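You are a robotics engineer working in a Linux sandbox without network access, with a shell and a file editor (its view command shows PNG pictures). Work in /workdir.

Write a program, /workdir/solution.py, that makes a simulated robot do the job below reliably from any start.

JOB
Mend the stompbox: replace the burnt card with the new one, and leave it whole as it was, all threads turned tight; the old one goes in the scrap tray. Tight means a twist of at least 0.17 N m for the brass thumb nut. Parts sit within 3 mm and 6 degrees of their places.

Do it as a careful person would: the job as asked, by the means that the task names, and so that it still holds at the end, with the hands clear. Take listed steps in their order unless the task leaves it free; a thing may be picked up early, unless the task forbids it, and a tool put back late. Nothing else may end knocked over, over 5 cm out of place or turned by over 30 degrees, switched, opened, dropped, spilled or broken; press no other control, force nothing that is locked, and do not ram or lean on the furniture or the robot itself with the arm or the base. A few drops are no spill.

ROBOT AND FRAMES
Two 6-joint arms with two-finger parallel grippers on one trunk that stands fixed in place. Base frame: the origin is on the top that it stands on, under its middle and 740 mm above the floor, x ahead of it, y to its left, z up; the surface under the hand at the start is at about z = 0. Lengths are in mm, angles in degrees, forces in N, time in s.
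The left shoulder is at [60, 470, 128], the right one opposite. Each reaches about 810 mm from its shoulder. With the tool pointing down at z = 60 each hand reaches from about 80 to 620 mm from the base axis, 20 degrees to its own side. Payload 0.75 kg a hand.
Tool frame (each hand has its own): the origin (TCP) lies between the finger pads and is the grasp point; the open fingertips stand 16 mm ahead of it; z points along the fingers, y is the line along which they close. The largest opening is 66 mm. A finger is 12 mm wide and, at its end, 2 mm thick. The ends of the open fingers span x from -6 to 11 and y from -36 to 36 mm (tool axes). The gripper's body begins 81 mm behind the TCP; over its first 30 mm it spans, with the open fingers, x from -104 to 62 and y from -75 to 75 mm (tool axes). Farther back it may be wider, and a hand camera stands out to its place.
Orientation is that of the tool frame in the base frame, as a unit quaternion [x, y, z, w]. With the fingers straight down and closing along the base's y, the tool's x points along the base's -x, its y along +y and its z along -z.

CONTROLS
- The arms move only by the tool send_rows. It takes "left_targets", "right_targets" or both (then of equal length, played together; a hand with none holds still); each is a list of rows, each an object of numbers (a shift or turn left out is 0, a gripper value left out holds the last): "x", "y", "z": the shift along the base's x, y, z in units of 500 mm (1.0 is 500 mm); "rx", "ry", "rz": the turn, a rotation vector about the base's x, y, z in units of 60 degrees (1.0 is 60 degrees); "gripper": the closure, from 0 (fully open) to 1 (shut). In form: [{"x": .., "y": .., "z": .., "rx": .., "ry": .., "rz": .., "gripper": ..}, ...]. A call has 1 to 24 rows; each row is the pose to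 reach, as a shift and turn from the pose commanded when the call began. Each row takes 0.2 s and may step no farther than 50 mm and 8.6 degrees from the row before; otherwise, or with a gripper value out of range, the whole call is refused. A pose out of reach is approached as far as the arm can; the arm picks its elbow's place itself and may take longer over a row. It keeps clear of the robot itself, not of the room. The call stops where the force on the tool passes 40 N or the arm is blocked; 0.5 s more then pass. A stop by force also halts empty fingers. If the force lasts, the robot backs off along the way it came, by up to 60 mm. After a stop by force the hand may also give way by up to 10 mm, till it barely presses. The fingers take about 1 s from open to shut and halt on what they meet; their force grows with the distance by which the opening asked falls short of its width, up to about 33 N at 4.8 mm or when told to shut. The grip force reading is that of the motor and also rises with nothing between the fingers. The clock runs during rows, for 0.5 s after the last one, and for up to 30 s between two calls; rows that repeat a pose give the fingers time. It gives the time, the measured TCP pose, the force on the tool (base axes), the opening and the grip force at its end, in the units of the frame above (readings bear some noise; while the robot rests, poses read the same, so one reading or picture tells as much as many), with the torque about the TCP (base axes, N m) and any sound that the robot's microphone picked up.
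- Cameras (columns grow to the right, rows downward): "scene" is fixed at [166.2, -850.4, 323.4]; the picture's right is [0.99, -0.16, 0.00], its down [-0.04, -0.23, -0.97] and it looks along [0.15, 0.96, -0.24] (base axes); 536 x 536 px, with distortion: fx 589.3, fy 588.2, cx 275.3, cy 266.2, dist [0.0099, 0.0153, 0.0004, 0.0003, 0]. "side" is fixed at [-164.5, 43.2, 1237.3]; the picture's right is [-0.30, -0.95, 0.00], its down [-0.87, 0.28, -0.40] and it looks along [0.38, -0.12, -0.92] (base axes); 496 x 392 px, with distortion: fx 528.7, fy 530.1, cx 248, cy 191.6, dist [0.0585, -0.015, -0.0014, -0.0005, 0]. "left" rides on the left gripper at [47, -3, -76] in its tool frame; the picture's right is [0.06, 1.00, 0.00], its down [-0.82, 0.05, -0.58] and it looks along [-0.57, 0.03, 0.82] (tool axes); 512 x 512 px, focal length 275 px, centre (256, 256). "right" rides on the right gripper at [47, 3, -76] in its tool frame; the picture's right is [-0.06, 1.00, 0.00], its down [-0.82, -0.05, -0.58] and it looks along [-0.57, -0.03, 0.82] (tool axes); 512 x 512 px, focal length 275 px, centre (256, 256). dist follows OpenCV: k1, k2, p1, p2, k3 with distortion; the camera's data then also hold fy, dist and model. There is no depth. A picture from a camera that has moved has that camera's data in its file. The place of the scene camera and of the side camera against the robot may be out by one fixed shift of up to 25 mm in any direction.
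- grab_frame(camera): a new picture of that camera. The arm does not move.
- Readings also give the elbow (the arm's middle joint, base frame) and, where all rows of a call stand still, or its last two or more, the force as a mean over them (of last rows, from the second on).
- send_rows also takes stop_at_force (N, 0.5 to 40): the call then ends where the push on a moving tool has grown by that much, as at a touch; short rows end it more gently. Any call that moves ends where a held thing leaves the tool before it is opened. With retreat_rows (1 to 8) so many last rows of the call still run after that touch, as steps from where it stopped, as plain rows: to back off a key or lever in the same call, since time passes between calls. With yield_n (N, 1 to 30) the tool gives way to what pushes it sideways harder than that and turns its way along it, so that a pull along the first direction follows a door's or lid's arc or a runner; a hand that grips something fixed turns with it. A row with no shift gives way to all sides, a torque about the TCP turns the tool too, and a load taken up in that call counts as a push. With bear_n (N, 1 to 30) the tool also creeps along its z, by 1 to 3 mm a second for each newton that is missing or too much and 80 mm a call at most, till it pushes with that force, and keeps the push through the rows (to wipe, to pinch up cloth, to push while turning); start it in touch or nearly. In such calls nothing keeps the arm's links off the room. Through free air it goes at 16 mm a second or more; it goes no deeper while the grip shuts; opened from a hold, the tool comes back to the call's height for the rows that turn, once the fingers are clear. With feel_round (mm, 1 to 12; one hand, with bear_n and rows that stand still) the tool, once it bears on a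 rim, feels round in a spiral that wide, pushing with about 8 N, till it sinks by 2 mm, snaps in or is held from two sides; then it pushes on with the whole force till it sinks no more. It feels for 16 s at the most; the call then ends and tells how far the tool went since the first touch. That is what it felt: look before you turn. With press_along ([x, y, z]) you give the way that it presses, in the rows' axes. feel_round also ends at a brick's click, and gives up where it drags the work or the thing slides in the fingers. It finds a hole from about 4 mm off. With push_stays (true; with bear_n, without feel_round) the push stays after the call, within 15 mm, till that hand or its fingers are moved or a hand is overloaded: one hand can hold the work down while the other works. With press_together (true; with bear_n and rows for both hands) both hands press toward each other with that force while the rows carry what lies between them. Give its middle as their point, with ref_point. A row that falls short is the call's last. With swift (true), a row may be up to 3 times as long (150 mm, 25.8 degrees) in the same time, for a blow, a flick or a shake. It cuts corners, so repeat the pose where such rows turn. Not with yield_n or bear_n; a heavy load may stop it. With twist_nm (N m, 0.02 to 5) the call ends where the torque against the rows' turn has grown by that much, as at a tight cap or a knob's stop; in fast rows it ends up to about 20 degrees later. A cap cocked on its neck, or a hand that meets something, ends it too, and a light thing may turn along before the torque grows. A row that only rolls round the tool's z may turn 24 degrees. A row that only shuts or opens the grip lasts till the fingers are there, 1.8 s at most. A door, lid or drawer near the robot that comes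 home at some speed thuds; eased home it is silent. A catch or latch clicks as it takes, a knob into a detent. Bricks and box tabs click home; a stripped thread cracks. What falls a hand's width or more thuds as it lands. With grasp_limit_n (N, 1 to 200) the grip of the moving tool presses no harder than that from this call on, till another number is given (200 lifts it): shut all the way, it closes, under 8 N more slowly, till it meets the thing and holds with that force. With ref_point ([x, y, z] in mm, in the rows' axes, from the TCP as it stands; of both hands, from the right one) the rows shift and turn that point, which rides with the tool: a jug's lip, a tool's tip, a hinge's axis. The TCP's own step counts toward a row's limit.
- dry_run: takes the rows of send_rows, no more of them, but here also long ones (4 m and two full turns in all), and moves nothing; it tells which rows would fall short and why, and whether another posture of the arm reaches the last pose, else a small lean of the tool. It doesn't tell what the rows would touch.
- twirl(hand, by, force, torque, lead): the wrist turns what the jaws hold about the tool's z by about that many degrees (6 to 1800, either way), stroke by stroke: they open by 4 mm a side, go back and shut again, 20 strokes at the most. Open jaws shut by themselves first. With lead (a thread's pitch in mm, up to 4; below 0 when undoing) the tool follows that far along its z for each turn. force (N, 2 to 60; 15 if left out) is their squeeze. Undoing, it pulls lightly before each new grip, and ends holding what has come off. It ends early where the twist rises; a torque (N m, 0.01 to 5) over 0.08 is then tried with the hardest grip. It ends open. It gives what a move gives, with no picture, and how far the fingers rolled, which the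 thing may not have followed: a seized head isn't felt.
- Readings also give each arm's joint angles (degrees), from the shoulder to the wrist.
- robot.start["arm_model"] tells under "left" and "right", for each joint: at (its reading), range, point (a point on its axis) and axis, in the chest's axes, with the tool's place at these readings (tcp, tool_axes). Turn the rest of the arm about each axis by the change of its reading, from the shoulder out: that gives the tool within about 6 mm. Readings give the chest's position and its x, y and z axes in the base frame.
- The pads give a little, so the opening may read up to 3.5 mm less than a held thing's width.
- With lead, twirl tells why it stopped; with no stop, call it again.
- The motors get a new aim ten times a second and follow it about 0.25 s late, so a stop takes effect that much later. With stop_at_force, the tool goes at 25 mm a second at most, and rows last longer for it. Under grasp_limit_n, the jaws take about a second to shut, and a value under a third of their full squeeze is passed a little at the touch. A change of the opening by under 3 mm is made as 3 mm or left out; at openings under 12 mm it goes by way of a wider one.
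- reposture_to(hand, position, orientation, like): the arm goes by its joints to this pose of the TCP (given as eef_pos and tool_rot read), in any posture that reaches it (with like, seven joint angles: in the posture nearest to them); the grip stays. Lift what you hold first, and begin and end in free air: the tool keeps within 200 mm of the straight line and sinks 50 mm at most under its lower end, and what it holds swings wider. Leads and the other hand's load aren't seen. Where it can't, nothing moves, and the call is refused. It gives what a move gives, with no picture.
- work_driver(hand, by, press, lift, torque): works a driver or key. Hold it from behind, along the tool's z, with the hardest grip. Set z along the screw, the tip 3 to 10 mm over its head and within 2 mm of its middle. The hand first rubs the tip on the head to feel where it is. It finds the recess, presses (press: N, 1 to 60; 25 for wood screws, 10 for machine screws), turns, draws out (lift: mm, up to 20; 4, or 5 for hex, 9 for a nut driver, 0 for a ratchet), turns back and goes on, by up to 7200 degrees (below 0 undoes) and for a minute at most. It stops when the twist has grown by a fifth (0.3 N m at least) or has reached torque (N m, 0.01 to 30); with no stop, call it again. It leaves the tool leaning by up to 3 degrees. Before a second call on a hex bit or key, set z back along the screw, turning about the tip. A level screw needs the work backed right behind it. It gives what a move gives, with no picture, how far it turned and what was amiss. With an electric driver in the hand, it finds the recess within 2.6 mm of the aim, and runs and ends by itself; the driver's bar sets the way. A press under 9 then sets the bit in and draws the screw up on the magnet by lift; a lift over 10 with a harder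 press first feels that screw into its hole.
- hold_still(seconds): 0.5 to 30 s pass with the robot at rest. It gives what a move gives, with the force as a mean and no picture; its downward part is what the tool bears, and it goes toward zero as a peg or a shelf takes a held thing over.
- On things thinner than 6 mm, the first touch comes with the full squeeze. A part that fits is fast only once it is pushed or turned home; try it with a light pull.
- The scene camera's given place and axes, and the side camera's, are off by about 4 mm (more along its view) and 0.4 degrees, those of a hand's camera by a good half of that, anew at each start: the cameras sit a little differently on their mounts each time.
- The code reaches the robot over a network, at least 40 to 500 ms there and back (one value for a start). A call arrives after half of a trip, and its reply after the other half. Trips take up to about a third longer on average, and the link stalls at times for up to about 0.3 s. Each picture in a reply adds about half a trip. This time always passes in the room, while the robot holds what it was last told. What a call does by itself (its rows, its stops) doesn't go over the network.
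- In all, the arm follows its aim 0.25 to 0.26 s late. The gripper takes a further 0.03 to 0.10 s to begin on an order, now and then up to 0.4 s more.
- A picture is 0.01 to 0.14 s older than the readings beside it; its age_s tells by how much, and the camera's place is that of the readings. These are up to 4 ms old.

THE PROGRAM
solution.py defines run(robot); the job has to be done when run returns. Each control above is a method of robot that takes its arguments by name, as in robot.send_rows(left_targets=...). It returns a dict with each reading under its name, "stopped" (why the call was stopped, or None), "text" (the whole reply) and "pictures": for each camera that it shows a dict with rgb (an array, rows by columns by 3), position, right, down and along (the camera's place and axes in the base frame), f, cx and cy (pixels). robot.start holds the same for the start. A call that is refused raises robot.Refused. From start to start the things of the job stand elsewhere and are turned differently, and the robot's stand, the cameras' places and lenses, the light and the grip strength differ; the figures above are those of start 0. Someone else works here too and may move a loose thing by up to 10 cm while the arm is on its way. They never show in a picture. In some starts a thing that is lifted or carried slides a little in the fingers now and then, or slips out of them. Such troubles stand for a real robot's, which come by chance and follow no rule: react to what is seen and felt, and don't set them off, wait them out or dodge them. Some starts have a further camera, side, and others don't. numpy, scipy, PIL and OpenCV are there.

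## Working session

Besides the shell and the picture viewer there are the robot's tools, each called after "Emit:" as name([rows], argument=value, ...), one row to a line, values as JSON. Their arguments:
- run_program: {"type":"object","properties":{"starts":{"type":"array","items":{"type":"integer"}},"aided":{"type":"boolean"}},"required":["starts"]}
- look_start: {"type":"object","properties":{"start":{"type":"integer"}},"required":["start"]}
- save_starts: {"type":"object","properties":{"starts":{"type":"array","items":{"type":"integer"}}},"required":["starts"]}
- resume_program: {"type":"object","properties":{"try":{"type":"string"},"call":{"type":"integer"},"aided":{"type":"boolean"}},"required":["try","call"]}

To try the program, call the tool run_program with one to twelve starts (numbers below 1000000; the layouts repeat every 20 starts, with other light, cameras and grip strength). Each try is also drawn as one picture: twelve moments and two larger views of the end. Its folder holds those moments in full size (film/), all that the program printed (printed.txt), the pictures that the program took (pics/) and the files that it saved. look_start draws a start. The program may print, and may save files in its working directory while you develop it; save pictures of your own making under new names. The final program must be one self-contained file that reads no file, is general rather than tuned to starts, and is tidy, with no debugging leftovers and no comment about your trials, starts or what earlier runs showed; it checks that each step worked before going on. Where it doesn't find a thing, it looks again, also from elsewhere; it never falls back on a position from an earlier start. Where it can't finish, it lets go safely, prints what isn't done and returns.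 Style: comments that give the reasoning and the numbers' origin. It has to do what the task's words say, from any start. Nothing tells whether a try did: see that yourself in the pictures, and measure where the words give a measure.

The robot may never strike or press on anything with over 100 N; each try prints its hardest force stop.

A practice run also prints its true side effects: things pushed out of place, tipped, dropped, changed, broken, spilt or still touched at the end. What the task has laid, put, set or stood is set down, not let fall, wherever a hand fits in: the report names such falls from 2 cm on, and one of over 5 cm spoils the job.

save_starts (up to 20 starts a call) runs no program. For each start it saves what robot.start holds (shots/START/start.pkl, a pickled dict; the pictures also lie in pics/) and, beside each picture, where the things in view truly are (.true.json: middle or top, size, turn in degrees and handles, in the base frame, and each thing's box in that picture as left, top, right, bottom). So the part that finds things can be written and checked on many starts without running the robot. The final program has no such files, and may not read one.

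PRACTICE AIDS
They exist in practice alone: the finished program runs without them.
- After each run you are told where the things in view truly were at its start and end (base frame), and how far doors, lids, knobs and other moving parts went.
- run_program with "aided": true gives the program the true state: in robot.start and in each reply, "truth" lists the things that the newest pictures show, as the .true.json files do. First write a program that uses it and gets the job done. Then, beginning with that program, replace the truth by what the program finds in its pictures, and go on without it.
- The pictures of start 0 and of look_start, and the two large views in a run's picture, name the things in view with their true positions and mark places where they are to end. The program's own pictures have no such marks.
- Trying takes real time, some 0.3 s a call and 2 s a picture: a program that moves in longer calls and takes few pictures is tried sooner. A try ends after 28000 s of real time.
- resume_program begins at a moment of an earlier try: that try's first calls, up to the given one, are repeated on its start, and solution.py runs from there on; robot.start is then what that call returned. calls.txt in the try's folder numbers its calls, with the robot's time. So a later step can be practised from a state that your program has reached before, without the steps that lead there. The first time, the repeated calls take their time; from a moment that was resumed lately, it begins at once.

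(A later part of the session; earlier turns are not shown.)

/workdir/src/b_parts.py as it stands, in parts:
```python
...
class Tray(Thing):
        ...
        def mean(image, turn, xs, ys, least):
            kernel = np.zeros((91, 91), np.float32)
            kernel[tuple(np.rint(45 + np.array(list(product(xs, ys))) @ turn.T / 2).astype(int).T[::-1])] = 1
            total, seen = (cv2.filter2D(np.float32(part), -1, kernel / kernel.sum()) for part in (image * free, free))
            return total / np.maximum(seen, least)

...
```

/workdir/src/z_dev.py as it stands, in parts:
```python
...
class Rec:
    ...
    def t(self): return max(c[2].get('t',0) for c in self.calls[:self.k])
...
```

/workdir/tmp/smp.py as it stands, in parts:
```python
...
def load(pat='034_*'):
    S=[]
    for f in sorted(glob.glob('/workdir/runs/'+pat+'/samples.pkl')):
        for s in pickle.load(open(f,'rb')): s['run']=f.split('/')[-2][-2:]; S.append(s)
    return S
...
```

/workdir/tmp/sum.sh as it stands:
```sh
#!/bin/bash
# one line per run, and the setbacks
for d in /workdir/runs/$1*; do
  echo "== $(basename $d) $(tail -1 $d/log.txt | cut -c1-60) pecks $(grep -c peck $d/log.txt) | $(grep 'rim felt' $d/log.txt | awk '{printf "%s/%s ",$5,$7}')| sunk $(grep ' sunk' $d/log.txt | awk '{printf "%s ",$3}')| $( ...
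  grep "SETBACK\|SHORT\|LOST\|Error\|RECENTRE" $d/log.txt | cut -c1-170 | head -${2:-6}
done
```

```bash
cd /workdir && cat > tmp/t70.py <<'EOF'
import pickle,sys,numpy as np
from scipy.spatial.transform import Rotation as R
d='/workdir/runs/'+sys.argv[1]; c=pickle.load(open(d+'/calls.pkl','rb'))
for j in range(int(sys.argv[2]),int(sys.argv[3])):
    n,kw,r=c[j]
    if n!='send_rows': continue
    s='left' if 'left_targets' in kw else 'right'
    T=r['truth']; p=np.array(r[s+'_eef_pos']); b=[t for t in T if t['name']=='stompbox'][0]; u=min([t for t in T if t['name']=='brass thumb nut'],key=lambda t:np.linalg.norm(np.array(t['centre'])-p))
    z=R.from_quat(r[s+'_tool_rot']).as_matrix()[:,2]
    print(j,'q6',r[s+'_joint angles'][6],'tw %.2f'%(-z@r[s+'_torque']),'w',r[s+'_grip_width'],'F',r[s+'_finger_force'],r[s+'_ft_force'],p,'box',b['centre'][:2],b['yaw'],'nut',u['centre'],u['yaw'],'rel',u['yaw']-b['yaw'])
EOF
python tmp/t70.py 051_start154 550 590; python - <<'EOF'
import pickle
c=pickle.load(open('/workdir/runs/051_start154/calls.pkl','rb'))
print([t for t in c[587][2]['truth'] if 'nut' in t['name']])
EOF
```

```text
550 q6 125.5 tw 0.10 w 35.9 F 0.0 [-2.5, 6.0, -1.1] [191.  -37.6  69.8] box [226.0, 13.0] -159.0 nut [186.0, -38.0, 56.0] 140.0 rel 299.0
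551 q6 122.8 tw 0.06 w 35.9 F 0.0 [1.7, -4.0, 1.0] [192.5 -39.1  69.8] box [226.0, 13.0] -159.0 nut [186.0, -38.0, 56.0] 140.0 rel 299.0
552 q6 122.6 tw 0.01 w 24.0 F 32.8 [1.1, -4.5, 0.3] [190.1 -38.7  69.8] box [227.0, 13.0] -158.0 nut [187.0, -38.0, 56.0] 141.0 rel 299.0
553 q6 119.6 tw 0.11 w 24.0 F 33.0 [0.9, -6.2, 1.9] [190.1 -38.6  69.7] box [227.0, 13.0] -158.0 nut [187.0, -38.0, 56.0] 138.0 rel 296.0
554 q6 116.6 tw 0.09 w 24.0 F 32.4 [0.6, -8.2, 2.2] [190.  -38.6  69.7] box [227.0, 13.0] -158.0 nut [187.0, -38.0, 56.0] 135.0 rel 293.0
555 q6 113.9 tw 0.13 w 24.0 F 32.9 [-0.1, -5.0, 1.7] [190.  -38.6  69.7] box [227.0, 13.0] -158.0 nut [187.0, -38.0, 56.0] 132.0 rel 290.0
556 q6 110.9 tw 0.10 w 24.0 F 33.4 [-0.8, 4.7, 0.0] [190.  -38.5  69.7] box [227.0, 13.0] -158.0 nut [187.0, -38.0, 56.0] 129.0 rel 287.0
557 q6 108.1 tw 0.09 w 24.0 F 33.1 [0.8, -7.1, 2.8] [189.9 -38.5  69.7] box [227.0, 13.0] -158.0 nut [187.0, -38.0, 56.0] 127.0 rel 285.0
558 q6 104.9 tw 0.08 w 24.0 F 33.5 [0.6, -1.8, 1.3] [189.9 -38.4  69.7] box [227.0, 13.0] -158.0 nut [187.0, -38.0, 56.0] 123.0 rel 281.0
559 q6 102.0 tw 0.13 w 24.0 F 33.2 [0.0, -3.9, 1.9] [189.9 -38.4  69.7] box [227.0, 13.0] -158.0 nut [187.0, -38.0, 56.0] 120.0 rel 278.0
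560 q6 98.8 tw 0.08 w 24.0 F 32.4 [0.2, -8.6, 3.7] [189.8 -38.3  69.7] box [227.0, 13.0] -158.0 nut [187.0, -38.0, 56.0] 117.0 rel 275.0
561 q6 95.8 tw 0.06 w 24.0 F 32.9 [-2.3, 11.3, -0.4] [189.8 -38.3  69.7] box [227.0, 13.0] -158.0 nut [187.0, -38.0, 56.0] 114.0 rel 272.0
562 q6 92.9 tw 0.13 w 24.0 F 33.3 [-0.6, 4.9, -0.6] [189.8 -38.3  69.7] box [227.0, 13.0] -158.0 nut [187.0, -38.0, 55.0] 111.0 rel 269.0
563 q6 89.9 tw 0.11 w 24.0 F 33.6 [-0.7, 3.2, -1.1] [189.8 -38.2  69.6] box [227.0, 13.0] -158.0 nut [187.0, -38.0, 55.0] 109.0 rel 267.0
564 q6 87.0 tw 0.08 w 24.0 F 33.0 [-2.4, 8.0, -0.4] [189.8 -38.2  69.6] box [227.0, 13.0] -158.0 nut [187.0, -38.0, 55.0] 106.0 rel 264.0
565 q6 84.0 tw 0.07 w 24.0 F 32.9 [-0.9, 4.2, 0.5] [190.1 -38.2  69.7] box [227.0, 13.0] -158.0 nut [187.0, -38.0, 55.0] 103.0 rel 261.0
566 q6 80.8 tw 0.11 w 24.0 F 32.7 [-0.1, 0.0, 1.6] [190.1 -38.1  69.7] box [227.0, 13.0] -158.0 nut [187.0, -38.0, 55.0] 99.0 rel 257.0
567 q6 77.7 tw 0.07 w 24.0 F 32.9 [-0.3, 1.8, -0.2] [190.1 -38.1  69.7] box [227.0, 13.0] -158.0 nut [187.0, -38.0, 55.0] 96.0 rel 254.0
568 q6 74.7 tw 0.07 w 24.0 F 33.2 [-1.1, -1.3, 1.5] [190.1 -38.   69.7] box [227.0, 13.0] -158.0 nut [187.0, -38.0, 55.0] 93.0 rel 251.0
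569 q6 71.7 tw 0.15 w 24.0 F 33.0 [0.6, -4.5, 3.4] [190.1 -38.   69.7] box [227.0, 13.0] -158.0 nut [187.0, -38.0, 55.0] 90.0 rel 248.0
570 q6 68.7 tw 0.11 w 24.0 F 33.3 [0.2, -5.5, 3.0] [190.1 -37.9  69.7] box [227.0, 13.0] -158.0 nut [187.0, -38.0, 55.0] 87.0 rel 245.0
571 q6 65.5 tw 0.04 w 24.0 F 33.7 [1.0, -3.0, 2.6] [190.1 -37.9  69.6] box [227.0, 13.0] -158.0 nut [187.0, -38.0, 55.0] 84.0 rel 242.0
572 q6 62.9 tw 0.10 w 24.0 F 32.9 [-0.4, -4.1, 2.5] [190.1 -37.8  69.7] box [227.0, 13.0] -158.0 nut [187.0, -38.0, 55.0] 82.0 rel 240.0
573 q6 59.7 tw 0.07 w 24.0 F 32.9 [-0.1, -1.9, 3.9] [190.1 -37.8  69.6] box [227.0, 13.0] -158.0 nut [187.0, -38.0, 55.0] 79.0 rel 237.0
574 q6 56.8 tw 0.15 w 24.0 F 32.7 [0.4, -4.0, 3.4] [190.1 -37.7  69.6] box [227.0, 13.0] -158.0 nut [187.0, -38.0, 55.0] 76.0 rel 234.0
575 q6 53.6 tw 0.10 w 24.0 F 32.8 [0.5, -2.3, 1.2] [190.2 -37.7  69.6] box [227.0, 13.0] -158.0 nut [187.0, -38.0, 55.0] 72.0 rel 230.0
576 q6 50.9 tw 0.15 w 24.0 F 33.4 [-0.1, -2.6, 1.8] [190.2 -37.6  69.5] box [227.0, 13.0] -158.0 nut [187.0, -38.0, 55.0] 70.0 rel 228.0
577 q6 48.0 tw 0.17 w 24.0 F 32.9 [-1.3, 1.3, 1.8] [190.2 -37.6  69.5] box [227.0, 13.0] -158.0 nut [187.0, -38.0, 55.0] 67.0 rel 225.0
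578 q6 45.0 tw 0.12 w 24.0 F 32.9 [0.0, 2.6, 0.7] [190.2 -37.6  69.5] box [227.0, 13.0] -158.0 nut [187.0, -38.0, 55.0] 64.0 rel 222.0
579 q6 41.9 tw 0.19 w 24.0 F 33.2 [0.1, -3.2, 2.2] [190.3 -37.5  69.4] box [227.0, 13.0] -158.0 nut [187.0, -38.0, 55.0] 61.0 rel 219.0
580 q6 39.0 tw 0.25 w 23.8 F 33.0 [-0.3, -1.2, 1.6] [190.7 -37.7  69.5] box [227.0, 13.0] -158.0 nut [187.0, -38.0, 55.0] 61.0 rel 219.0
581 q6 35.9 tw 0.20 w 23.6 F 33.0 [2.9, -10.6, 4.0] [190.7 -37.7  69.4] box [227.0, 13.0] -158.0 nut [187.0, -38.0, 55.0] 60.0 rel 218.0
582 q6 32.9 tw 0.18 w 23.5 F 33.2 [0.8, -6.3, 3.7] [190.6 -37.5  69.4] box [227.0, 13.0] -158.0 nut [187.0, -38.0, 55.0] 60.0 rel 218.0
583 q6 30.1 tw 0.32 w 23.3 F 32.8 [-0.4, 0.8, 0.3] [190.6 -37.5  69.4] box [227.0, 13.0] -159.0 nut [186.0, -38.0, 55.0] 60.0 rel 219.0
584 q6 27.4 tw 0.34 w 23.3 F 32.9 [-0.4, 0.6, 1.6] [190.5 -37.4  69.4] box [226.0, 13.0] -159.0 nut [186.0, -38.0, 55.0] 58.0 rel 217.0
585 q6 24.2 tw 0.35 w 23.3 F 33.3 [-1.8, 3.9, 0.7] [190.5 -37.5  69.4] box [226.0, 13.0] -159.0 nut [186.0, -38.0, 55.0] 56.0 rel 215.0
586 q6 21.1 tw 0.33 w 23.3 F 32.5 [-3.2, 11.9, 0.3] [189.3 -36.3  69.5] box [226.0, 14.0] -159.0 nut [185.0, -37.0, 55.0] 54.0 rel 213.0
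587 q6 18.2 tw 0.35 w 23.3 F 33.1 [-0.4, -3.2, 2.0] [189.4 -36.4  69.5] box [226.0, 14.0] -159.0 nut [185.0, -37.0, 55.0] 52.0 rel 211.0
588 q6 17.4 tw 0.11 w 36.4 F 0.2 [1.4, -7.5, 0.9] [190.2 -38.4  69.6] box [226.0, 14.0] -159.0 nut [185.0, -37.0, 55.0] 52.0 rel 211.0
589 q6 16.7 tw -0.02 w 36.4 F 0.0 [0.4, -3.5, -0.9] [190.4 -39.5  98.6] box [226.0, 14.0] -159.0 nut [185.0, -37.0, 55.0] 52.0 rel 211.0
[{'name': 'brass thumb nut', 'centre': [290.0, 2.0, 55.0], 'size': [25.0, 25.0, 17.0], 'yaw': -53.0, 'tilt': 0, 'foot_top_z': [47.0, 64.0]}, {'name': 'brass thumb nut', 'centre': [185.0, -37.0, 55.0], 'size': [25.0, 25.0, 17.0], 'yaw': 52.0, 'tilt': 0, 'foot_top_z': [47.0, 64.0]}]
```

```bash
cd /workdir && cat > tmp/t71.py <<'EOF'
import pickle,sys,glob,re,numpy as np
from scipy.spatial.transform import Rotation as R
np.set_printoptions(linewidth=200,precision=3,suppress=True)
rows=[];ends=[]
for d in sorted(sum([glob.glob('/workdir/runs/'+p+'*') for p in sys.argv[1:]],[])):
    c=pickle.load(open(d+'/calls.pkl','rb')); L=open(d+'/log.txt').read().split('\n')
    k0=None
    for l in L:
        m=re.match(r'(\d+) sunk .* off axis',l)
        if m: k0=int(m[1])
        m=re.match(r'(\d+) tight \[([^\]]*)\] (\d+) \[([^\]]*)\]',l)
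        if not m: continue
        k=int(m[1]); n=int(m[3]); s='left' if 'left_targets' in c[k][1] else 'right'
        fr=np.mean(np.array(m[2].split(),float)[1:]); p=np.array(c[k][2][s+'_eef_pos'])
        def rel(j):
            T=c[j][2]['truth']; b=[t for t in T if t['name']=='stompbox'][0]; u=min([t for t in T if t['name']=='brass thumb nut'],key=lambda t:np.linalg.norm(np.array(t['centre'])-p))
            return u['yaw']-b['yaw']
        def tw(j):
            r=c[j][2]; return -R.from_quat(r[s+'_tool_rot']).as_matrix()[:,2]@r[s+'_torque']-fr
        try: r0=rel(k0); A=np.array([((r0-rel(j)+180)%360-180,tw(j)) for j in range(k-min(n,22)+1,k+1)]); fin=(r0-rel(k+1)+180)%360-180
        except Exception as e: print('skip',d[-12:]); continue
        rows.append(A); ends.append((d[-12:],fin,A[-3:,1].mean()))
    del c
# align each nut by its own onset
from scipy.optimize import minimize_scalar
k,drag=0.014,0.04
for it in range(4):
    on=[]
    for A in rows:
        g=np.arange(A[-1,0]-45,A[-1,0],0.25); e=[np.sum((A[:,1]-drag-k*np.maximum(A[:,0]-x,0))**2) for x in g]; on.append(g[np.argmin(e)])
    X=np.concatenate([np.maximum(A[:,0]-o,0) for A,o in zip(rows,on)]); Y=np.concatenate([A[:,1] for A in rows])
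    k,drag=np.polyfit(X,Y,1)
on=np.array(on); fin=np.array([e[1] for e in ends])
print('n',len(rows),'k %.4f drag %.3f res %.3f'%(k,drag,np.std(Y-drag-k*X)))
print('onset after set-on: pct',np.percentile(on,[0,5,25,50,75,95,100]))
print('final turn after set-on',np.percentile(fin,[0,5,25,50,75,95,100]))
t=k*(fin-on); print('seat twist w/o drag',np.percentile(t,[0,5,25,50,75,95,100]))
for i in np.argsort(t)[:5]: print(ends[i],on[i],'%.2f'%t[i])
for i in np.argsort(fin)[:5]: print('low final',ends[i],on[i],'%.2f'%t[i])
EOF
python tmp/t71.py 041 043 044 045 046 047 051
```

```text
n 152 k 0.0144 drag 0.037 res 0.033
onset after set-on: pct [-56.25   -1.612   1.     10.875  16.     18.337  21.   ]
final turn after set-on [-40.  17.  20.  29.  34.  37.  39.]
seat twist w/o drag [0.209 0.233 0.256 0.27  0.282 0.299 0.306]
('046_start107', 19.0, np.float64(0.22640831390922403)) 4.5 0.21
('/043_start78', 34.0, np.float64(0.32831581014202027)) 19.25 0.21
('046_start105', 32.0, np.float64(0.2439746985671062)) 17.25 0.21
('/041_start66', 35.0, np.float64(0.24430978720120186)) 19.5 0.22
('/041_start70', 30.0, np.float64(0.24523836413166678)) 14.25 0.23
low final ('/041_start61', -40.0, np.float64(0.25227128316111463)) -56.25 0.23
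low final ('/041_start65', 16.0, np.float64(0.2451347990278739)) -0.5 0.24
low final ('/044_start91', 16.0, np.float64(0.28174348998885895)) -0.75 0.24
low final ('051_start151', 16.0, np.float64(0.28833103709701696)) -3.0 0.27
low final ('/044_start86', 17.0, np.float64(0.2818264083976566)) -1.25 0.26
```

Emit:
run_program(starts=[180,181,182,183,184,185,186,187,188,189,190,191], aided=true)

```text
start 180: the program ran to its end; ended at 1180 s after 611 calls; force stops 0; side effects: none; picture: runs/052_start180/film.png
truly, at the start (base frame, mm): stompbox middle [238.0, -70.0, 29.0], turned -42.0 degrees; stompbox cover middle [260.0, -45.0, 28.0], turned -42.0 degrees; new card middle [344.0, 157.0, 22.0], turned -94.0 degrees; brass thumb nut middle [219.0, -8.0, 55.0], turned -42.0 degrees; brass thumb nut middle [302.0, -83.0, 55.0], turned -42.0 degrees; scrap tray top [361.0, -273.0, 4.0], turned -73.0 degrees; scrap tray middle [361.0, -273.0, 13.0], turned -73.0 degrees; spares board middle [332.0, 158.0, 8.0], turned -94.0 degrees; blue synth plug middle [320.0, -506.0, 7.0], turned -90.0 degrees; blue synth lead middle [436.0, -518.0, 2.0]; blue synth plug middle [320.0, -531.0, 7.0], turned -90.0 degrees; stompbox leaflet middle [633.0, -27.0, 133.0], turned -85.0 degrees; green synth plug middle [320.0, -552.0, 7.0], turned -90.0 degrees; green synth lead middle [436.0, -564.0, 2.0]; green synth plug middle [320.0, -577.0, 7.0], turned -90.0 degrees; white synth plug middle [320.0, -598.0, 7.0], turned -90.0 degrees
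truly, at the end (base frame, mm): stompbox middle [232.0, -69.0, 29.0], turned -39.0 degrees; stompbox cover middle [253.0, -44.0, 28.0], turned -40.0 degrees; new card middle [253.0, -43.0, 22.0], turned -40.0 degrees; brass thumb nut middle [209.0, -8.0, 55.0], turned 161.0 degrees; brass thumb nut middle [296.0, -79.0, 55.0], turned -43.0 degrees; burnt card middle [364.0, -273.0, 17.0], turned -73.0 degrees; scrap tray top [362.0, -272.0, 4.0], turned -73.0 degrees; red synth plug middle [320.0, 405.0, 7.0], turned -90.0 degrees; scrap tray middle [362.0, -272.0, 13.0], turned -73.0 degrees; blue synth plug middle [320.0, -506.0, 7.0], turned -90.0 degrees; spares board middle [332.0, 158.0, 8.0], turned -94.0 degrees; blue synth plug middle [320.0, -531.0, 7.0], turned -90.0 degrees; green synth plug middle [320.0, -552.0, 7.0], turned -90.0 degrees; red synth lead middle [436.0, 418.0, 2.0]; green synth plug middle [320.0, -577.0, 7.0], turned -90.0 degrees; white synth plug middle [320.0, -598.0, 7.0], turned -90.0 degrees
Setback: the thumb nut slipped out of the fingers.
The stompbox is mended.

start 181: the program ran to its end; ended at 1011 s after 573 calls; force stops 0; side effects: none; picture: runs/052_start181/film.png
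truly, at the start (base frame, mm): stompbox middle [396.0, 21.0, 29.0], turned -98.0 degrees; stompbox cover middle [428.0, 16.0, 28.0], turned -98.0 degrees; new card middle [353.0, 229.0, 22.0], turned -91.0 degrees; brass thumb nut middle [436.0, 72.0, 55.0], turned -98.0 degrees; brass thumb nut middle [421.0, -39.0, 55.0], turned -98.0 degrees; scrap tray top [348.0, -203.0, 4.0], turned -80.0 degrees; scrap tray middle [348.0, -203.0, 13.0], turned -80.0 degrees; spares board middle [341.0, 229.0, 8.0], turned -91.0 degrees; stompbox leaflet middle [616.0, 0.0, 133.0], turned -80.0 degrees; blue synth plug middle [320.0, -456.0, 7.0], turned -90.0 degrees; blue synth plug middle [320.0, -481.0, 7.0], turned -90.0 degrees; red synth plug middle [320.0, 455.0, 7.0], turned -90.0 degrees; blue synth lead middle [436.0, -468.0, 2.0]; green synth plug middle [320.0, -502.0, 7.0], turned -90.0 degrees; red synth plug middle [320.0, 480.0, 7.0], turned -90.0 degrees; red synth lead middle [436.0, 468.0, 2.0]
truly, at the end (base frame, mm): stompbox middle [398.0, 22.0, 29.0], turned -98.0 degrees; stompbox cover middle [431.0, 16.0, 28.0], turned -99.0 degrees; new card middle [430.0, 17.0, 22.0], turned -99.0 degrees; brass thumb nut middle [438.0, 73.0, 55.0], turned 117.0 degrees; brass thumb nut middle [422.0, -38.0, 55.0], turned 105.0 degrees; burnt card middle [354.0, -202.0, 17.0], turned -79.0 degrees; scrap tray top [348.0, -203.0, 4.0], turned -80.0 degrees; spares board middle [341.0, 229.0, 8.0], turned -91.0 degrees; blue synth plug middle [320.0, -456.0, 7.0], turned -90.0 degrees; blue synth plug middle [320.0, -481.0, 7.0], turned -90.0 degrees; scrap tray middle [348.0, -203.0, 13.0], turned -80.0 degrees; green synth plug middle [320.0, -502.0, 7.0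], turned -90.0 degrees; green synth plug middle [320.0, -527.0, 7.0], turned -90.0 degrees; white synth plug middle [320.0, -548.0, 7.0], turned -90.0 degrees; white synth plug middle [320.0, -573.0, 7.0], turned -90.0 degrees; red synth lead middle [436.0, 468.0, 2.0]
The stompbox is mended.

start 182: the program ran to its end; ended at 1491 s after 861 calls; force stops 0; side effects: none; picture: runs/052_start182/film.png
truly, at the start (base frame, mm): stompbox middle [190.0, -7.0, 29.0], turned -94.0 degrees; stompbox cover middle [223.0, -9.0, 28.0], turned -94.0 degrees; new card middle [308.0, 237.0, 22.0], turned -54.0 degrees; brass thumb nut middle [227.0, 47.0, 55.0], turned -94.0 degrees; brass thumb nut middle [219.0, -65.0, 55.0], turned -94.0 degrees; scrap tray top [313.0, -199.0, 4.0], turned -74.0 degrees; scrap tray middle [313.0, -199.0, 13.0], turned -74.0 degrees; spares board middle [298.0, 230.0, 8.0], turned -54.0 degrees; stompbox leaflet middle [591.0, -22.0, 133.0], turned -87.0 degrees; blue synth plug middle [270.0, -456.0, 7.0], turned -90.0 degrees; blue synth lead middle [386.0, -468.0, 2.0]; blue synth plug middle [270.0, -481.0, 7.0], turned -90.0 degrees; green synth plug middle [270.0, -502.0, 7.0], turned -90.0 degrees; green synth lead middle [386.0, -514.0, 2.0]; green synth plug middle [270.0, -527.0, 7.0], turned -90.0 degrees; red synth plug middle [270.0, 455.0, 7.0], turned -90.0 degrees
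truly, at the end (base frame, mm): stompbox middle [191.0, -4.0, 29.0], turned -95.0 degrees; stompbox cover middle [225.0, -6.0, 28.0], turned -95.0 degrees; new card middle [224.0, -6.0, 22.0], turned -95.0 degrees; brass thumb nut middle [229.0, 50.0, 55.0], turned 123.0 degrees; brass thumb nut middle [219.0, -62.0, 55.0], turned 100.0 degrees; burnt card middle [313.0, -199.0, 17.0], turned -72.0 degrees; scrap tray top [313.0, -198.0, 4.0], turned -74.0 degrees; blue synth plug middle [270.0, -456.0, 7.0], turned -90.0 degrees; spares board middle [298.0, 230.0, 8.0], turned -54.0 degrees; red synth plug middle [270.0, 455.0, 7.0], turned -90.0 degrees; blue synth plug middle [270.0, -481.0, 7.0], turned -90.0 degrees; red synth plug middle [270.0, 480.0, 7.0], turned -90.0 degrees; scrap tray middle [313.0, -198.0, 13.0], turned -74.0 degrees; green synth plug middle [270.0, -502.0, 7.0], turned -90.0 degrees; yellow synth plug middle [270.0, 502.0, 7.0], turned -90.0 degrees; green synth plug middle [270.0, -527.0, 7.0], turned -90.0 degrees
Setback: the cover was lost from sight.
Setback: the cover met nothing to stand on.
Setback: the cover met nothing to stand on.
Setback: the cover doesn't stand where it was set down.
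Setback: the cover doesn't stand where it was set down.
Setback: the right hand met something on its way.
Setback: the right hand met something on its way.
Setback: the thumb nut slipped out of the fingers.
The stompbox is mended.

start 183: the program ran to its end; ended at 1063 s after 576 calls; force stops 0; side effects: none; picture: runs/052_start183/film.png
truly, at the start (base frame, mm): stompbox middle [282.0, 59.0, 29.0], turned -70.0 degrees; stompbox cover middle [313.0, 71.0, 28.0], turned -70.0 degrees; new card middle [246.0, 276.0, 22.0], turned -76.0 degrees; brass thumb nut middle [294.0, 123.0, 55.0], turned -70.0 degrees; brass thumb nut middle [332.0, 18.0, 55.0], turned -70.0 degrees; scrap tray top [261.0, -188.0, 4.0], turned -68.0 degrees; stompbox leaflet middle [533.0, 42.0, 133.0], turned -93.0 degrees; spares board middle [235.0, 273.0, 8.0], turned -76.0 degrees; scrap tray middle [261.0, -188.0, 13.0], turned -68.0 degrees; red synth lead middle [336.0, 518.0, 2.0]; red synth plug middle [220.0, 506.0, 7.0], turned -90.0 degrees; red synth plug middle [220.0, 530.0, 7.0], turned -90.0 degrees; yellow synth lead middle [336.0, 564.0, 2.0]; yellow synth plug middle [220.0, 552.0, 7.0], turned -90.0 degrees; blue synth plug middle [220.0, -406.0, 7.0], turned -90.0 degrees; yellow synth plug middle [220.0, 577.0, 7.0], turned -90.0 degrees
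truly, at the end (base frame, mm): stompbox middle [274.0, 54.0, 29.0], turned -72.0 degrees; stompbox cover middle [306.0, 64.0, 28.0], turned -71.0 degrees; new card middle [305.0, 64.0, 22.0], turned -71.0 degrees; brass thumb nut middle [288.0, 118.0, 55.0], turned 174.0 degrees; brass thumb nut middle [323.0, 11.0, 55.0], turned 140.0 degrees; burnt card middle [248.0, -187.0, 17.0], turned -69.0 degrees; scrap tray top [261.0, -188.0, 4.0], turned -68.0 degrees; spares board middle [235.0, 273.0, 8.0], turned -76.0 degrees; blue synth plug middle [220.0, -406.0, 7.0], turned -90.0 degrees; blue synth plug middle [220.0, -431.0, 7.0], turned -90.0 degrees; green synth plug middle [220.0, -452.0, 7.0], turned -90.0 degrees; green synth plug middle [220.0, -477.0, 7.0], turned -90.0 degrees; scrap tray middle [261.0, -188.0, 13.0], turned -68.0 degrees; blue synth lead middle [336.0, -418.0, 2.0]; white synth plug middle [220.0, -498.0, 7.0], turned -90.0 degrees; red synth plug middle [220.0, 506.0, 7.0], turned -90.0 degrees
The stompbox is mended.

start 184: the program ran to its end; ended at 1056 s after 593 calls; force stops 0; side effects: none; picture: runs/052_start184/film.png
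truly, at the start (base frame, mm): stompbox middle [163.0, 19.0, 29.0], turned -55.0 degrees; stompbox cover middle [190.0, 37.0, 28.0], turned -55.0 degrees; new card middle [300.0, 208.0, 22.0], turned -97.0 degrees; brass thumb nut middle [158.0, 83.0, 55.0], turned -55.0 degrees; brass thumb nut middle [222.0, -9.0, 55.0], turned -55.0 degrees; scrap tray top [313.0, -190.0, 4.0], turned -86.0 degrees; spares board middle [288.0, 210.0, 8.0], turned -97.0 degrees; scrap tray middle [313.0, -190.0, 13.0], turned -86.0 degrees; stompbox leaflet middle [562.0, -13.0, 133.0], turned -78.0 degrees; red synth plug middle [270.0, 456.0, 7.0], turned -90.0 degrees; red synth lead middle [386.0, 468.0, 2.0]; red synth plug middle [270.0, 480.0, 7.0], turned -90.0 degrees; yellow synth plug middle [270.0, 502.0, 7.0], turned -90.0 degrees; yellow synth lead middle [386.0, 515.0, 2.0]; yellow synth plug middle [270.0, 527.0, 7.0], turned -90.0 degrees; purple synth plug middle [270.0, 548.0, 7.0], turned -90.0 degrees
truly, at the end (base frame, mm): stompbox middle [164.0, 18.0, 29.0], turned -56.0 degrees; stompbox cover middle [192.0, 36.0, 28.0], turned -56.0 degrees; new card middle [192.0, 37.0, 22.0], turned -56.0 degrees; brass thumb nut middle [160.0, 83.0, 55.0], turned 151.0 degrees; brass thumb nut middle [223.0, -10.0, 55.0], turned 154.0 degrees; burnt card middle [315.0, -189.0, 17.0], turned -85.0 degrees; scrap tray top [313.0, -190.0, 4.0], turned -86.0 degrees; red synth plug middle [270.0, 456.0, 7.0], turned -90.0 degrees; blue synth plug middle [270.0, -455.0, 7.0], turned -90.0 degrees; spares board middle [288.0, 210.0, 8.0], turned -97.0 degrees; red synth plug middle [270.0, 480.0, 7.0], turned -90.0 degrees; blue synth plug middle [270.0, -481.0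, 7.0], turned -90.0 degrees; scrap tray middle [313.0, -190.0, 13.0], turned -86.0 degrees; yellow synth plug middle [270.0, 502.0, 7.0], turned -90.0 degrees; green synth plug middle [270.0, -501.0, 7.0], turned -90.0 degrees; yellow synth plug middle [270.0, 527.0, 7.0], turned -90.0 degrees
Setback: the cover slipped out of the fingers.
The stompbox is mended.

start 185: the program ran to its end; ended at 1094 s after 551 calls; force stops 0; side effects: none; picture: runs/052_start185/film.png
truly, at the start (base frame, mm): stompbox middle [205.0, 20.0, 29.0], turned -148.0 degrees; stompbox cover middle [223.0, -8.0, 28.0], turned -148.0 degrees; new card middle [355.0, 235.0, 22.0], turned -96.0 degrees; brass thumb nut middle [270.0, 22.0, 55.0], turned -148.0 degrees; brass thumb nut middle [176.0, -38.0, 55.0], turned -148.0 degrees; scrap tray top [345.0, -234.0, 4.0], turned -94.0 degrees; spares board middle [343.0, 236.0, 8.0], turned -96.0 degrees; scrap tray middle [345.0, -234.0, 13.0], turned -94.0 degrees; stompbox leaflet middle [618.0, 18.0, 133.0], turned -79.0 degrees; red synth plug middle [320.0, 455.0, 7.0], turned -90.0 degrees; blue synth plug middle [320.0, -456.0, 7.0], turned -90.0 degrees; red synth plug middle [320.0, 480.0, 7.0], turned -90.0 degrees; blue synth plug middle [320.0, -481.0, 7.0], turned -90.0 degrees; red synth lead middle [436.0, 468.0, 2.0]; blue synth lead middle [436.0, -468.0, 2.0]; yellow synth plug middle [320.0, 502.0, 7.0], turned -90.0 degrees
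truly, at the end (base frame, mm): stompbox middle [206.0, 29.0, 29.0], turned -147.0 degrees; stompbox cover middle [224.0, 3.0, 28.0], turned -148.0 degrees; new card middle [223.0, 2.0, 22.0], turned -148.0 degrees; brass thumb nut middle [271.0, 32.0, 55.0], turned 52.0 degrees; brass thumb nut middle [176.0, -29.0, 55.0], turned 90.0 degrees; burnt card middle [351.0, -235.0, 17.0], turned -95.0 degrees; scrap tray top [345.0, -234.0, 4.0], turned -94.0 degrees; spares board middle [343.0, 236.0, 8.0], turned -96.0 degrees; red synth plug middle [320.0, 455.0, 7.0], turned -90.0 degrees; blue synth plug middle [320.0, -456.0, 7.0], turned -90.0 degrees; scrap tray middle [345.0, -234.0, 13.0], turned -94.0 degrees; red synth plug middle [320.0, 480.0, 7.0], turned -90.0 degrees; blue synth plug middle [320.0, -481.0, 7.0], turned -90.0 degrees; yellow synth plug middle [320.0, 502.0, 7.0], turned -90.0 degrees; green synth plug middle [320.0, -502.0, 7.0], turned -90.0 degrees; yellow synth plug middle [320.0, 526.0, 7.0], turned -90.0 degrees
The stompbox is mended.

start 186: the program ran to its end; ended at 999 s after 574 calls; force stops 0; side effects: none; picture: runs/052_start186/film.png
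truly, at the start (base frame, mm): stompbox middle [356.0, -21.0, 29.0], turned -66.0 degrees; stompbox cover middle [386.0, -8.0, 28.0], turned -66.0 degrees; new card middle [309.0, 230.0, 22.0], turned -79.0 degrees; brass thumb nut middle [363.0, 43.0, 55.0], turned -66.0 degrees; brass thumb nut middle [409.0, -59.0, 55.0], turned -66.0 degrees; scrap tray top [290.0, -231.0, 4.0], turned -121.0 degrees; scrap tray middle [290.0, -231.0, 13.0], turned -121.0 degrees; spares board middle [297.0, 228.0, 8.0], turned -79.0 degrees; stompbox leaflet middle [575.0, 3.0, 133.0], turned -92.0 degrees; blue synth lead middle [386.0, -468.0, 2.0]; red synth plug middle [270.0, 455.0, 7.0], turned -90.0 degrees; red synth lead middle [386.0, 468.0, 2.0]; red synth plug middle [270.0, 480.0, 7.0], turned -90.0 degrees; green synth lead middle [386.0, -514.0, 2.0]
truly, at the end (base frame, mm): stompbox middle [355.0, -26.0, 29.0], turned -64.0 degrees; stompbox cover middle [384.0, -12.0, 28.0], turned -65.0 degrees; new card middle [384.0, -12.0, 22.0], turned -64.0 degrees; brass thumb nut middle [360.0, 39.0, 55.0], turned 131.0 degrees; brass thumb nut middle [409.0, -62.0, 55.0], turned 153.0 degrees; burnt card middle [289.0, -233.0, 17.0], turned 55.0 degrees; scrap tray top [290.0, -231.0, 4.0], turned -121.0 degrees; scrap tray middle [290.0, -231.0, 13.0], turned -121.0 degrees; blue synth plug middle [270.0, -456.0, 7.0], turned -90.0 degrees; spares board middle [297.0, 228.0, 8.0], turned -79.0 degrees; red synth plug middle [270.0, 455.0, 7.0], turned -90.0 degrees; blue synth plug middle [270.0, -481.0, 7.0], turned -90.0 degrees; red synth plug middle [270.0, 480.0, 7.0], turned -90.0 degrees; green synth plug middle [270.0, -502.0, 7.0], turned -90.0 degrees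; yellow synth plug middle [270.0, 502.0, 7.0], turned -90.0 degrees; green synth plug middle [270.0, -527.0, 7.0], turned -90.0 degrees
The stompbox is mended.

start 187: the program ran to its end; ended at 1156 s after 641 calls; force stops 0; side effects: none; picture: runs/052_start187/film.png
truly, at the start (base frame, mm): stompbox middle [179.0, 66.0, 29.0], turned -59.0 degrees; stompbox cover middle [207.0, 83.0, 28.0], turned -59.0 degrees; new card middle [263.0, 258.0, 22.0], turned -85.0 degrees; brass thumb nut middle [178.0, 131.0, 55.0], turned -59.0 degrees; brass thumb nut middle [236.0, 35.0, 55.0], turned -59.0 degrees; scrap tray top [242.0, -181.0, 4.0], turned -57.0 degrees; stompbox leaflet middle [521.0, 31.0, 133.0], turned -94.0 degrees; spares board middle [251.0, 257.0, 8.0], turned -85.0 degrees; scrap tray middle [242.0, -181.0, 13.0], turned -57.0 degrees; red synth lead middle [336.0, 518.0, 2.0]; red synth plug middle [220.0, 506.0, 7.0], turned -90.0 degrees; red synth plug middle [220.0, 530.0, 7.0], turned -90.0 degrees; yellow synth plug middle [220.0, 552.0, 7.0], turned -90.0 degrees; yellow synth lead middle [336.0, 564.0, 2.0]; yellow synth plug middle [220.0, 577.0, 7.0], turned -90.0 degrees; blue synth lead middle [336.0, -418.0, 2.0]
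truly, at the end (base frame, mm): stompbox middle [184.0, 55.0, 29.0], turned -53.0 degrees; stompbox cover middle [211.0, 75.0, 28.0], turned -53.0 degrees; new card middle [210.0, 75.0, 22.0], turned -53.0 degrees; brass thumb nut middle [176.0, 120.0, 55.0], turned 164.0 degrees; brass thumb nut middle [244.0, 31.0, 55.0], turned -23.0 degrees; burnt card middle [245.0, -179.0, 17.0], turned -57.0 degrees; scrap tray top [242.0, -181.0, 4.0], turned -57.0 degrees; blue synth plug middle [220.0, -406.0, 7.0], turned -90.0 degrees; spares board middle [251.0, 257.0, 8.0], turned -85.0 degrees; blue synth plug middle [220.0, -431.0, 7.0], turned -90.0 degrees; green synth plug middle [220.0, -452.0, 7.0], turned -90.0 degrees; scrap tray middle [242.0, -181.0, 13.0], turned -57.0 degrees; green synth plug middle [220.0, -477.0, 7.0], turned -90.0 degrees; red synth plug middle [220.0, 506.0, 7.0], turned -90.0 degrees; white synth plug middle [220.0, -498.0, 7.0], turned -90.0 degrees; blue synth lead middle [336.0, -418.0, 2.0]
Setback: the thumb nut slipped out of the fingers.
Setback: the thumb nut isn't between the fingers.
The stompbox is mended.

start 188: the program ran to its end; ended at 1012 s after 568 calls; force stops 0; side effects: none; picture: runs/052_start188/film.png
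truly, at the start (base frame, mm): stompbox middle [344.0, 72.0, 29.0], turned -139.0 degrees; stompbox cover middle [366.0, 47.0, 28.0], turned -139.0 degrees; new card middle [303.0, 274.0, 22.0], turned -109.0 degrees; brass thumb nut middle [408.0, 84.0, 55.0], turned -139.0 degrees; brass thumb nut middle [323.0, 10.0, 55.0], turned -139.0 degrees; scrap tray top [292.0, -156.0, 4.0], turned -80.0 degrees; spares board middle [292.0, 278.0, 8.0], turned -109.0 degrees; scrap tray middle [292.0, -156.0, 13.0], turned -80.0 degrees; stompbox leaflet middle [573.0, 29.0, 133.0], turned -91.0 degrees; red synth plug middle [270.0, 505.0, 7.0], turned -90.0 degrees; red synth lead middle [386.0, 518.0, 2.0]; red synth plug middle [270.0, 530.0, 7.0], turned -90.0 degrees; blue synth plug middle [270.0, -406.0, 7.0], turned -90.0 degrees; yellow synth plug middle [270.0, 552.0, 7.0], turned -90.0 degrees; yellow synth lead middle [386.0, 564.0, 2.0]; blue synth lead middle [386.0, -418.0, 2.0]
truly, at the end (base frame, mm): stompbox middle [345.0, 84.0, 29.0], turned -139.0 degrees; stompbox cover middle [368.0, 59.0, 28.0], turned -139.0 degrees; new card middle [367.0, 59.0, 22.0], turned -139.0 degrees; brass thumb nut middle [409.0, 96.0, 55.0], turned 55.0 degrees; brass thumb nut middle [325.0, 22.0, 55.0], turned 69.0 degrees; burnt card middle [298.0, -161.0, 17.0], turned -79.0 degrees; scrap tray top [292.0, -156.0, 4.0], turned -80.0 degrees; spares board middle [292.0, 278.0, 8.0], turned -109.0 degrees; blue synth plug middle [270.0, -406.0, 7.0], turned -90.0 degrees; blue synth plug middle [270.0, -431.0, 7.0], turned -90.0 degrees; green synth plug middle [270.0, -452.0, 7.0], turned -90.0 degrees; green synth plug middle [270.0, -477.0, 7.0], turned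 -90.0 degrees; red synth plug middle [270.0, 505.0, 7.0], turned -90.0 degrees; white synth plug middle [270.0, -498.0, 7.0], turned -90.0 degrees; scrap tray middle [292.0, -156.0, 13.0], turned -80.0 degrees; white synth plug middle [270.0, -523.0, 7.0], turned -90.0 degrees
The stompbox is mended.

start 189: the program ran to its end; ended at 1264 s after 628 calls; force stops 0; side effects: none; picture: runs/052_start189/film.png
truly, at the start (base frame, mm): stompbox middle [239.0, 29.0, 29.0], turned -125.0 degrees; stompbox cover middle [266.0, 10.0, 28.0], turned -125.0 degrees; new card middle [360.0, 213.0, 22.0], turned -87.0 degrees; brass thumb nut middle [299.0, 55.0, 55.0], turned -125.0 degrees; brass thumb nut middle [234.0, -36.0, 55.0], turned -125.0 degrees; scrap tray top [360.0, -227.0, 4.0], turned -89.0 degrees; spares board middle [348.0, 212.0, 8.0], turned -87.0 degrees; scrap tray middle [360.0, -227.0, 13.0], turned -89.0 degrees; red synth plug middle [320.0, 455.0, 7.0], turned -90.0 degrees; red synth lead middle [436.0, 468.0, 2.0]; red synth plug middle [320.0, 480.0, 7.0], turned -90.0 degrees; yellow synth plug middle [320.0, 502.0, 7.0], turned -90.0 degrees; stompbox leaflet middle [649.0, -9.0, 133.0], turned -93.0 degrees; yellow synth lead middle [436.0, 514.0, 2.0]; yellow synth plug middle [320.0, 526.0, 7.0], turned -90.0 degrees; purple synth plug middle [320.0, 548.0, 7.0], turned -90.0 degrees
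truly, at the end (base frame, mm): stompbox middle [226.0, 56.0, 29.0], turned -121.0 degrees; stompbox cover middle [253.0, 38.0, 28.0], turned -122.0 degrees; new card middle [254.0, 39.0, 22.0], turned -122.0 degrees; brass thumb nut middle [283.0, 87.0, 55.0], turned 67.0 degrees; brass thumb nut middle [225.0, -9.0, 55.0], turned -40.0 degrees; burnt card middle [356.0, -228.0, 17.0], turned -90.0 degrees; scrap tray top [360.0, -227.0, 4.0], turned -89.0 degrees; red synth plug middle [320.0, 455.0, 7.0], turned -90.0 degrees; blue synth plug middle [320.0, -456.0, 7.0], turned -90.0 degrees; spares board middle [348.0, 212.0, 8.0], turned -87.0 degrees; red synth plug middle [320.0, 480.0, 7.0], turned -90.0 degrees; scrap tray middle [360.0, -227.0, 13.0], turned -89.0 degrees; yellow synth plug middle [320.0, 502.0, 7.0], turned -90.0 degrees; yellow synth plug middle [320.0, 526.0, 7.0], turned -90.0 degrees; purple synth plug middle [320.0, 548.0, 7.0], turned -90.0 degrees; white synth plug middle [320.0, -548.0, 7.0], turned -90.0 degrees
Setback: the thumb nut slipped out of the fingers.
Setback: the thumb nut isn't between the fingers.
The stompbox is mended.

start 190: the program ran to its end; ended at 979 s after 565 calls; force stops 0; side effects: none; picture: runs/052_start190/film.png
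truly, at the start (base frame, mm): stompbox middle [217.0, -1.0, 29.0], turned -97.0 degrees; stompbox cover middle [250.0, -5.0, 28.0], turned -97.0 degrees; new card middle [308.0, 236.0, 22.0], turned -102.0 degrees; brass thumb nut middle [257.0, 50.0, 55.0], turned -97.0 degrees; brass thumb nut middle [242.0, -61.0, 55.0], turned -97.0 degrees; scrap tray top [292.0, -204.0, 4.0], turned -74.0 degrees; spares board middle [296.0, 239.0, 8.0], turned -102.0 degrees; scrap tray middle [292.0, -204.0, 13.0], turned -74.0 degrees; stompbox leaflet middle [573.0, 27.0, 133.0], turned -96.0 degrees; blue synth plug middle [270.0, -456.0, 7.0], turned -90.0 degrees; red synth plug middle [270.0, 455.0, 7.0], turned -90.0 degrees; blue synth lead middle [386.0, -468.0, 2.0]; red synth lead middle [386.0, 468.0, 2.0]; blue synth plug middle [270.0, -481.0, 7.0], turned -90.0 degrees; green synth plug middle [270.0, -502.0, 7.0], turned -90.0 degrees
truly, at the end (base frame, mm): stompbox middle [216.0, 0.0, 29.0], turned -97.0 degrees; stompbox cover middle [249.0, -3.0, 28.0], turned -97.0 degrees; new card middle [249.0, -4.0, 22.0], turned -97.0 degrees; brass thumb nut middle [255.0, 52.0, 55.0], turned 95.0 degrees; brass thumb nut middle [242.0, -60.0, 55.0], turned 107.0 degrees; burnt card middle [290.0, -205.0, 17.0], turned -73.0 degrees; scrap tray top [292.0, -204.0, 4.0], turned -74.0 degrees; spares board middle [296.0, 239.0, 8.0], turned -102.0 degrees; red synth plug middle [270.0, 455.0, 7.0], turned -90.0 degrees; blue synth plug middle [270.0, -456.0, 7.0], turned -90.0 degrees; scrap tray middle [292.0, -204.0, 13.0], turned -74.0 degrees; blue synth plug middle [270.0, -481.0, 7.0], turned -90.0 degrees; green synth plug middle [270.0, -502.0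, 7.0], turned -90.0 degrees; green synth plug middle [270.0, -527.0, 7.0], turned -90.0 degrees; yellow synth plug middle [270.0, 526.0, 7.0], turned -90.0 degrees; white synth plug middle [270.0, -548.0, 7.0], turned -90.0 degrees
The stompbox is mended.

start 191: the program ran to its end; ended at 941 s after 551 calls; force stops 0; side effects: none; picture: runs/052_start191/film.png
truly, at the start (base frame, mm): stompbox middle [340.0, -27.0, 29.0], turned -66.0 degrees; stompbox cover middle [370.0, -14.0, 28.0], turned -66.0 degrees; new card middle [305.0, 166.0, 22.0], turned -115.0 degrees; brass thumb nut middle [347.0, 37.0, 55.0], turned -66.0 degrees; brass thumb nut middle [393.0, -65.0, 55.0], turned -66.0 degrees; scrap tray top [312.0, -237.0, 4.0], turned -96.0 degrees; scrap tray middle [312.0, -237.0, 13.0], turned -96.0 degrees; spares board middle [294.0, 171.0, 8.0], turned -115.0 degrees; stompbox leaflet middle [590.0, -42.0, 133.0], turned -84.0 degrees; red synth plug middle [270.0, 405.0, 7.0], turned -90.0 degrees; red synth plug middle [270.0, 430.0, 7.0], turned -90.0 degrees; red synth lead middle [386.0, 418.0, 2.0]; blue synth lead middle [386.0, -518.0, 2.0]; yellow synth plug middle [270.0, 452.0, 7.0], turned -90.0 degrees
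truly, at the end (base frame, mm): stompbox middle [332.0, -38.0, 29.0], turned -68.0 degrees; stompbox cover middle [363.0, -25.0, 28.0], turned -68.0 degrees; new card middle [362.0, -25.0, 22.0], turned -68.0 degrees; brass thumb nut middle [341.0, 27.0, 55.0], turned 140.0 degrees; brass thumb nut middle [383.0, -77.0, 55.0], turned 136.0 degrees; burnt card middle [310.0, -239.0, 17.0], turned -95.0 degrees; scrap tray top [312.0, -237.0, 4.0], turned -96.0 degrees; red synth plug middle [270.0, 405.0, 7.0], turned -90.0 degrees; red synth plug middle [270.0, 430.0, 7.0], turned -90.0 degrees; scrap tray middle [312.0, -237.0, 13.0], turned -96.0 degrees; spares board middle [294.0, 171.0, 8.0], turned -115.0 degrees; blue synth plug middle [270.0, -506.0, 7.0], turned -90.0 degrees; red synth lead middle [386.0, 418.0, 2.0]; blue synth plug middle [270.0, -531.0, 7.0], turned -90.0 degrees; green synth plug middle [270.0, -552.0, 7.0], turned -90.0 degrees; yellow synth lead middle [386.0, 464.0, 2.0]
The stompbox is mended.
```

```bash
cd /workdir && bash tmp/sum.sh 052 6
```

```text
== 052_start180 611 ===== end cpu 41 t=1180 pecks 7 | 0.1/7 13.4/12 12.0/10 12.1/10 | sunk 6.9 13.0 4.3 4.3 | The stompbox is mended.
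113 SHORT stopped in row 6 (right hand): the held thing left the tool; the commanded pose is now the measured one {}
115 SETBACK the thumb nut slipped out of the fingers
412 RECENTRE [-3.9  1. ]
418   #58 LOST TRACK stompbox 0.11 40
== 052_start181 573 ===== end cpu 26 t=1011 pecks 3 | 7.3/7 0.1/12 10.8/10 10.6/10 | sunk 6.3 11.9 4.1 4.3 | The stompbox is mended.
== 052_start182 861 ===== end cpu 89 t=1491 pecks 6 | 10.3/7 0.3/12 10.7/10 9.6/10 | sunk 5.8 11.7 4.2 4.1 | The stompbox is mended.
286   #39 LOST TRACK cover 0.22 127
286 SETBACK the cover was lost from sight
343 SETBACK the cover met nothing to stand on
364 SETBACK the cover met nothing to stand on
388 SETBACK the cover doesn't stand where it was set down
431 SETBACK the cover doesn't stand where it was set down
== 052_start183 576 ===== end cpu 26 t=1063 pecks 5 | 6.3/7 0.4/12 8.7/10 9.2/10 | sunk 6.0 11.6 4.0 4.0 | The stompbox is mended.
== 052_start184 593 ===== end cpu 50 t=1056 pecks 4 | 0.4/7 0.5/12 13.3/10 9.5/10 | sunk 6.6 11.5 4.4 3.9 | The stompbox is mended.
168 SHORT stopped in row 6 (left hand): the held thing left the tool; the commanded pose is now the measured one {}
170 SETBACK the cover slipped out of the fingers
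== 052_start185 551 ===== end cpu 25 t=1093 pecks 4 | 6.9/7 0.3/12 11.2/10 11.2/10 | sunk 6.8 11.7 4.0 4.3 | The stompbox is mended.
== 052_start186 574 ===== end cpu 26 t=999 pecks 2 | 0.3/7 0.0/12 11.6/10 9.7/10 | sunk 6.7 12.0 4.2 3.9 | The stompbox is mended.
371 RECENTRE [3.7 1.2]
386 RECENTRE [3.6 2.1]
== 052_start187 641 ===== end cpu 44 t=1156 pecks 3 | 0.3/7 0.3/12 12.4/10 9.9/10 | sunk 6.7 11.7 4.0 3.9 | The stompbox is mended.
112 SHORT stopped in row 6 (right hand): the held thing left the tool; the commanded pose is now the measured one {}
114 SETBACK the thumb nut slipped out of the fingers
142 SHORT stopped in row 6 (right hand): the held thing left the tool; the commanded pose is now the measured one {}
143 SETBACK the thumb nut isn't between the fingers
== 052_start188 568 ===== end cpu 25 t=1011 pecks 2 | 0.8/7 0.8/12 11.0/10 12.0/10 | sunk 6.2 11.2 4.2 4.3 | The stompbox is mended.
379 RECENTRE [3.1 2.1]
386   #48 LOST TRACK stompbox 0.11 42
== 052_start189 628 ===== end cpu 47 t=1264 pecks 3 | 6.5/7 0.2/12 10.5/10 10.5/10 | sunk 6.5 11.8 4.1 3.9 | The stompbox is mended.
112 SHORT stopped in row 6 (left hand): the held thing left the tool; the commanded pose is now the measured one {}
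114 SETBACK the thumb nut slipped out of the fingers
142 SHORT stopped in row 10 (left hand): the held thing left the tool; the commanded pose is now the measured one {}
143 SETBACK the thumb nut isn't between the fingers
== 052_start190 565 ===== end cpu 27 t=979 pecks 5 | 7.2/7 0.3/12 9.8/10 9.3/10 | sunk 6.7 11.7 4.0 4.2 | The stompbox is mended.
== 052_start191 551 ===== end cpu 25 t=941 pecks 2 | 0.5/7 0.4/12 10.5/10 11.7/10 | sunk 6.5 11.6 3.1 4.3 | The stompbox is mended.
375 RECENTRE [4.2 2.2]
```

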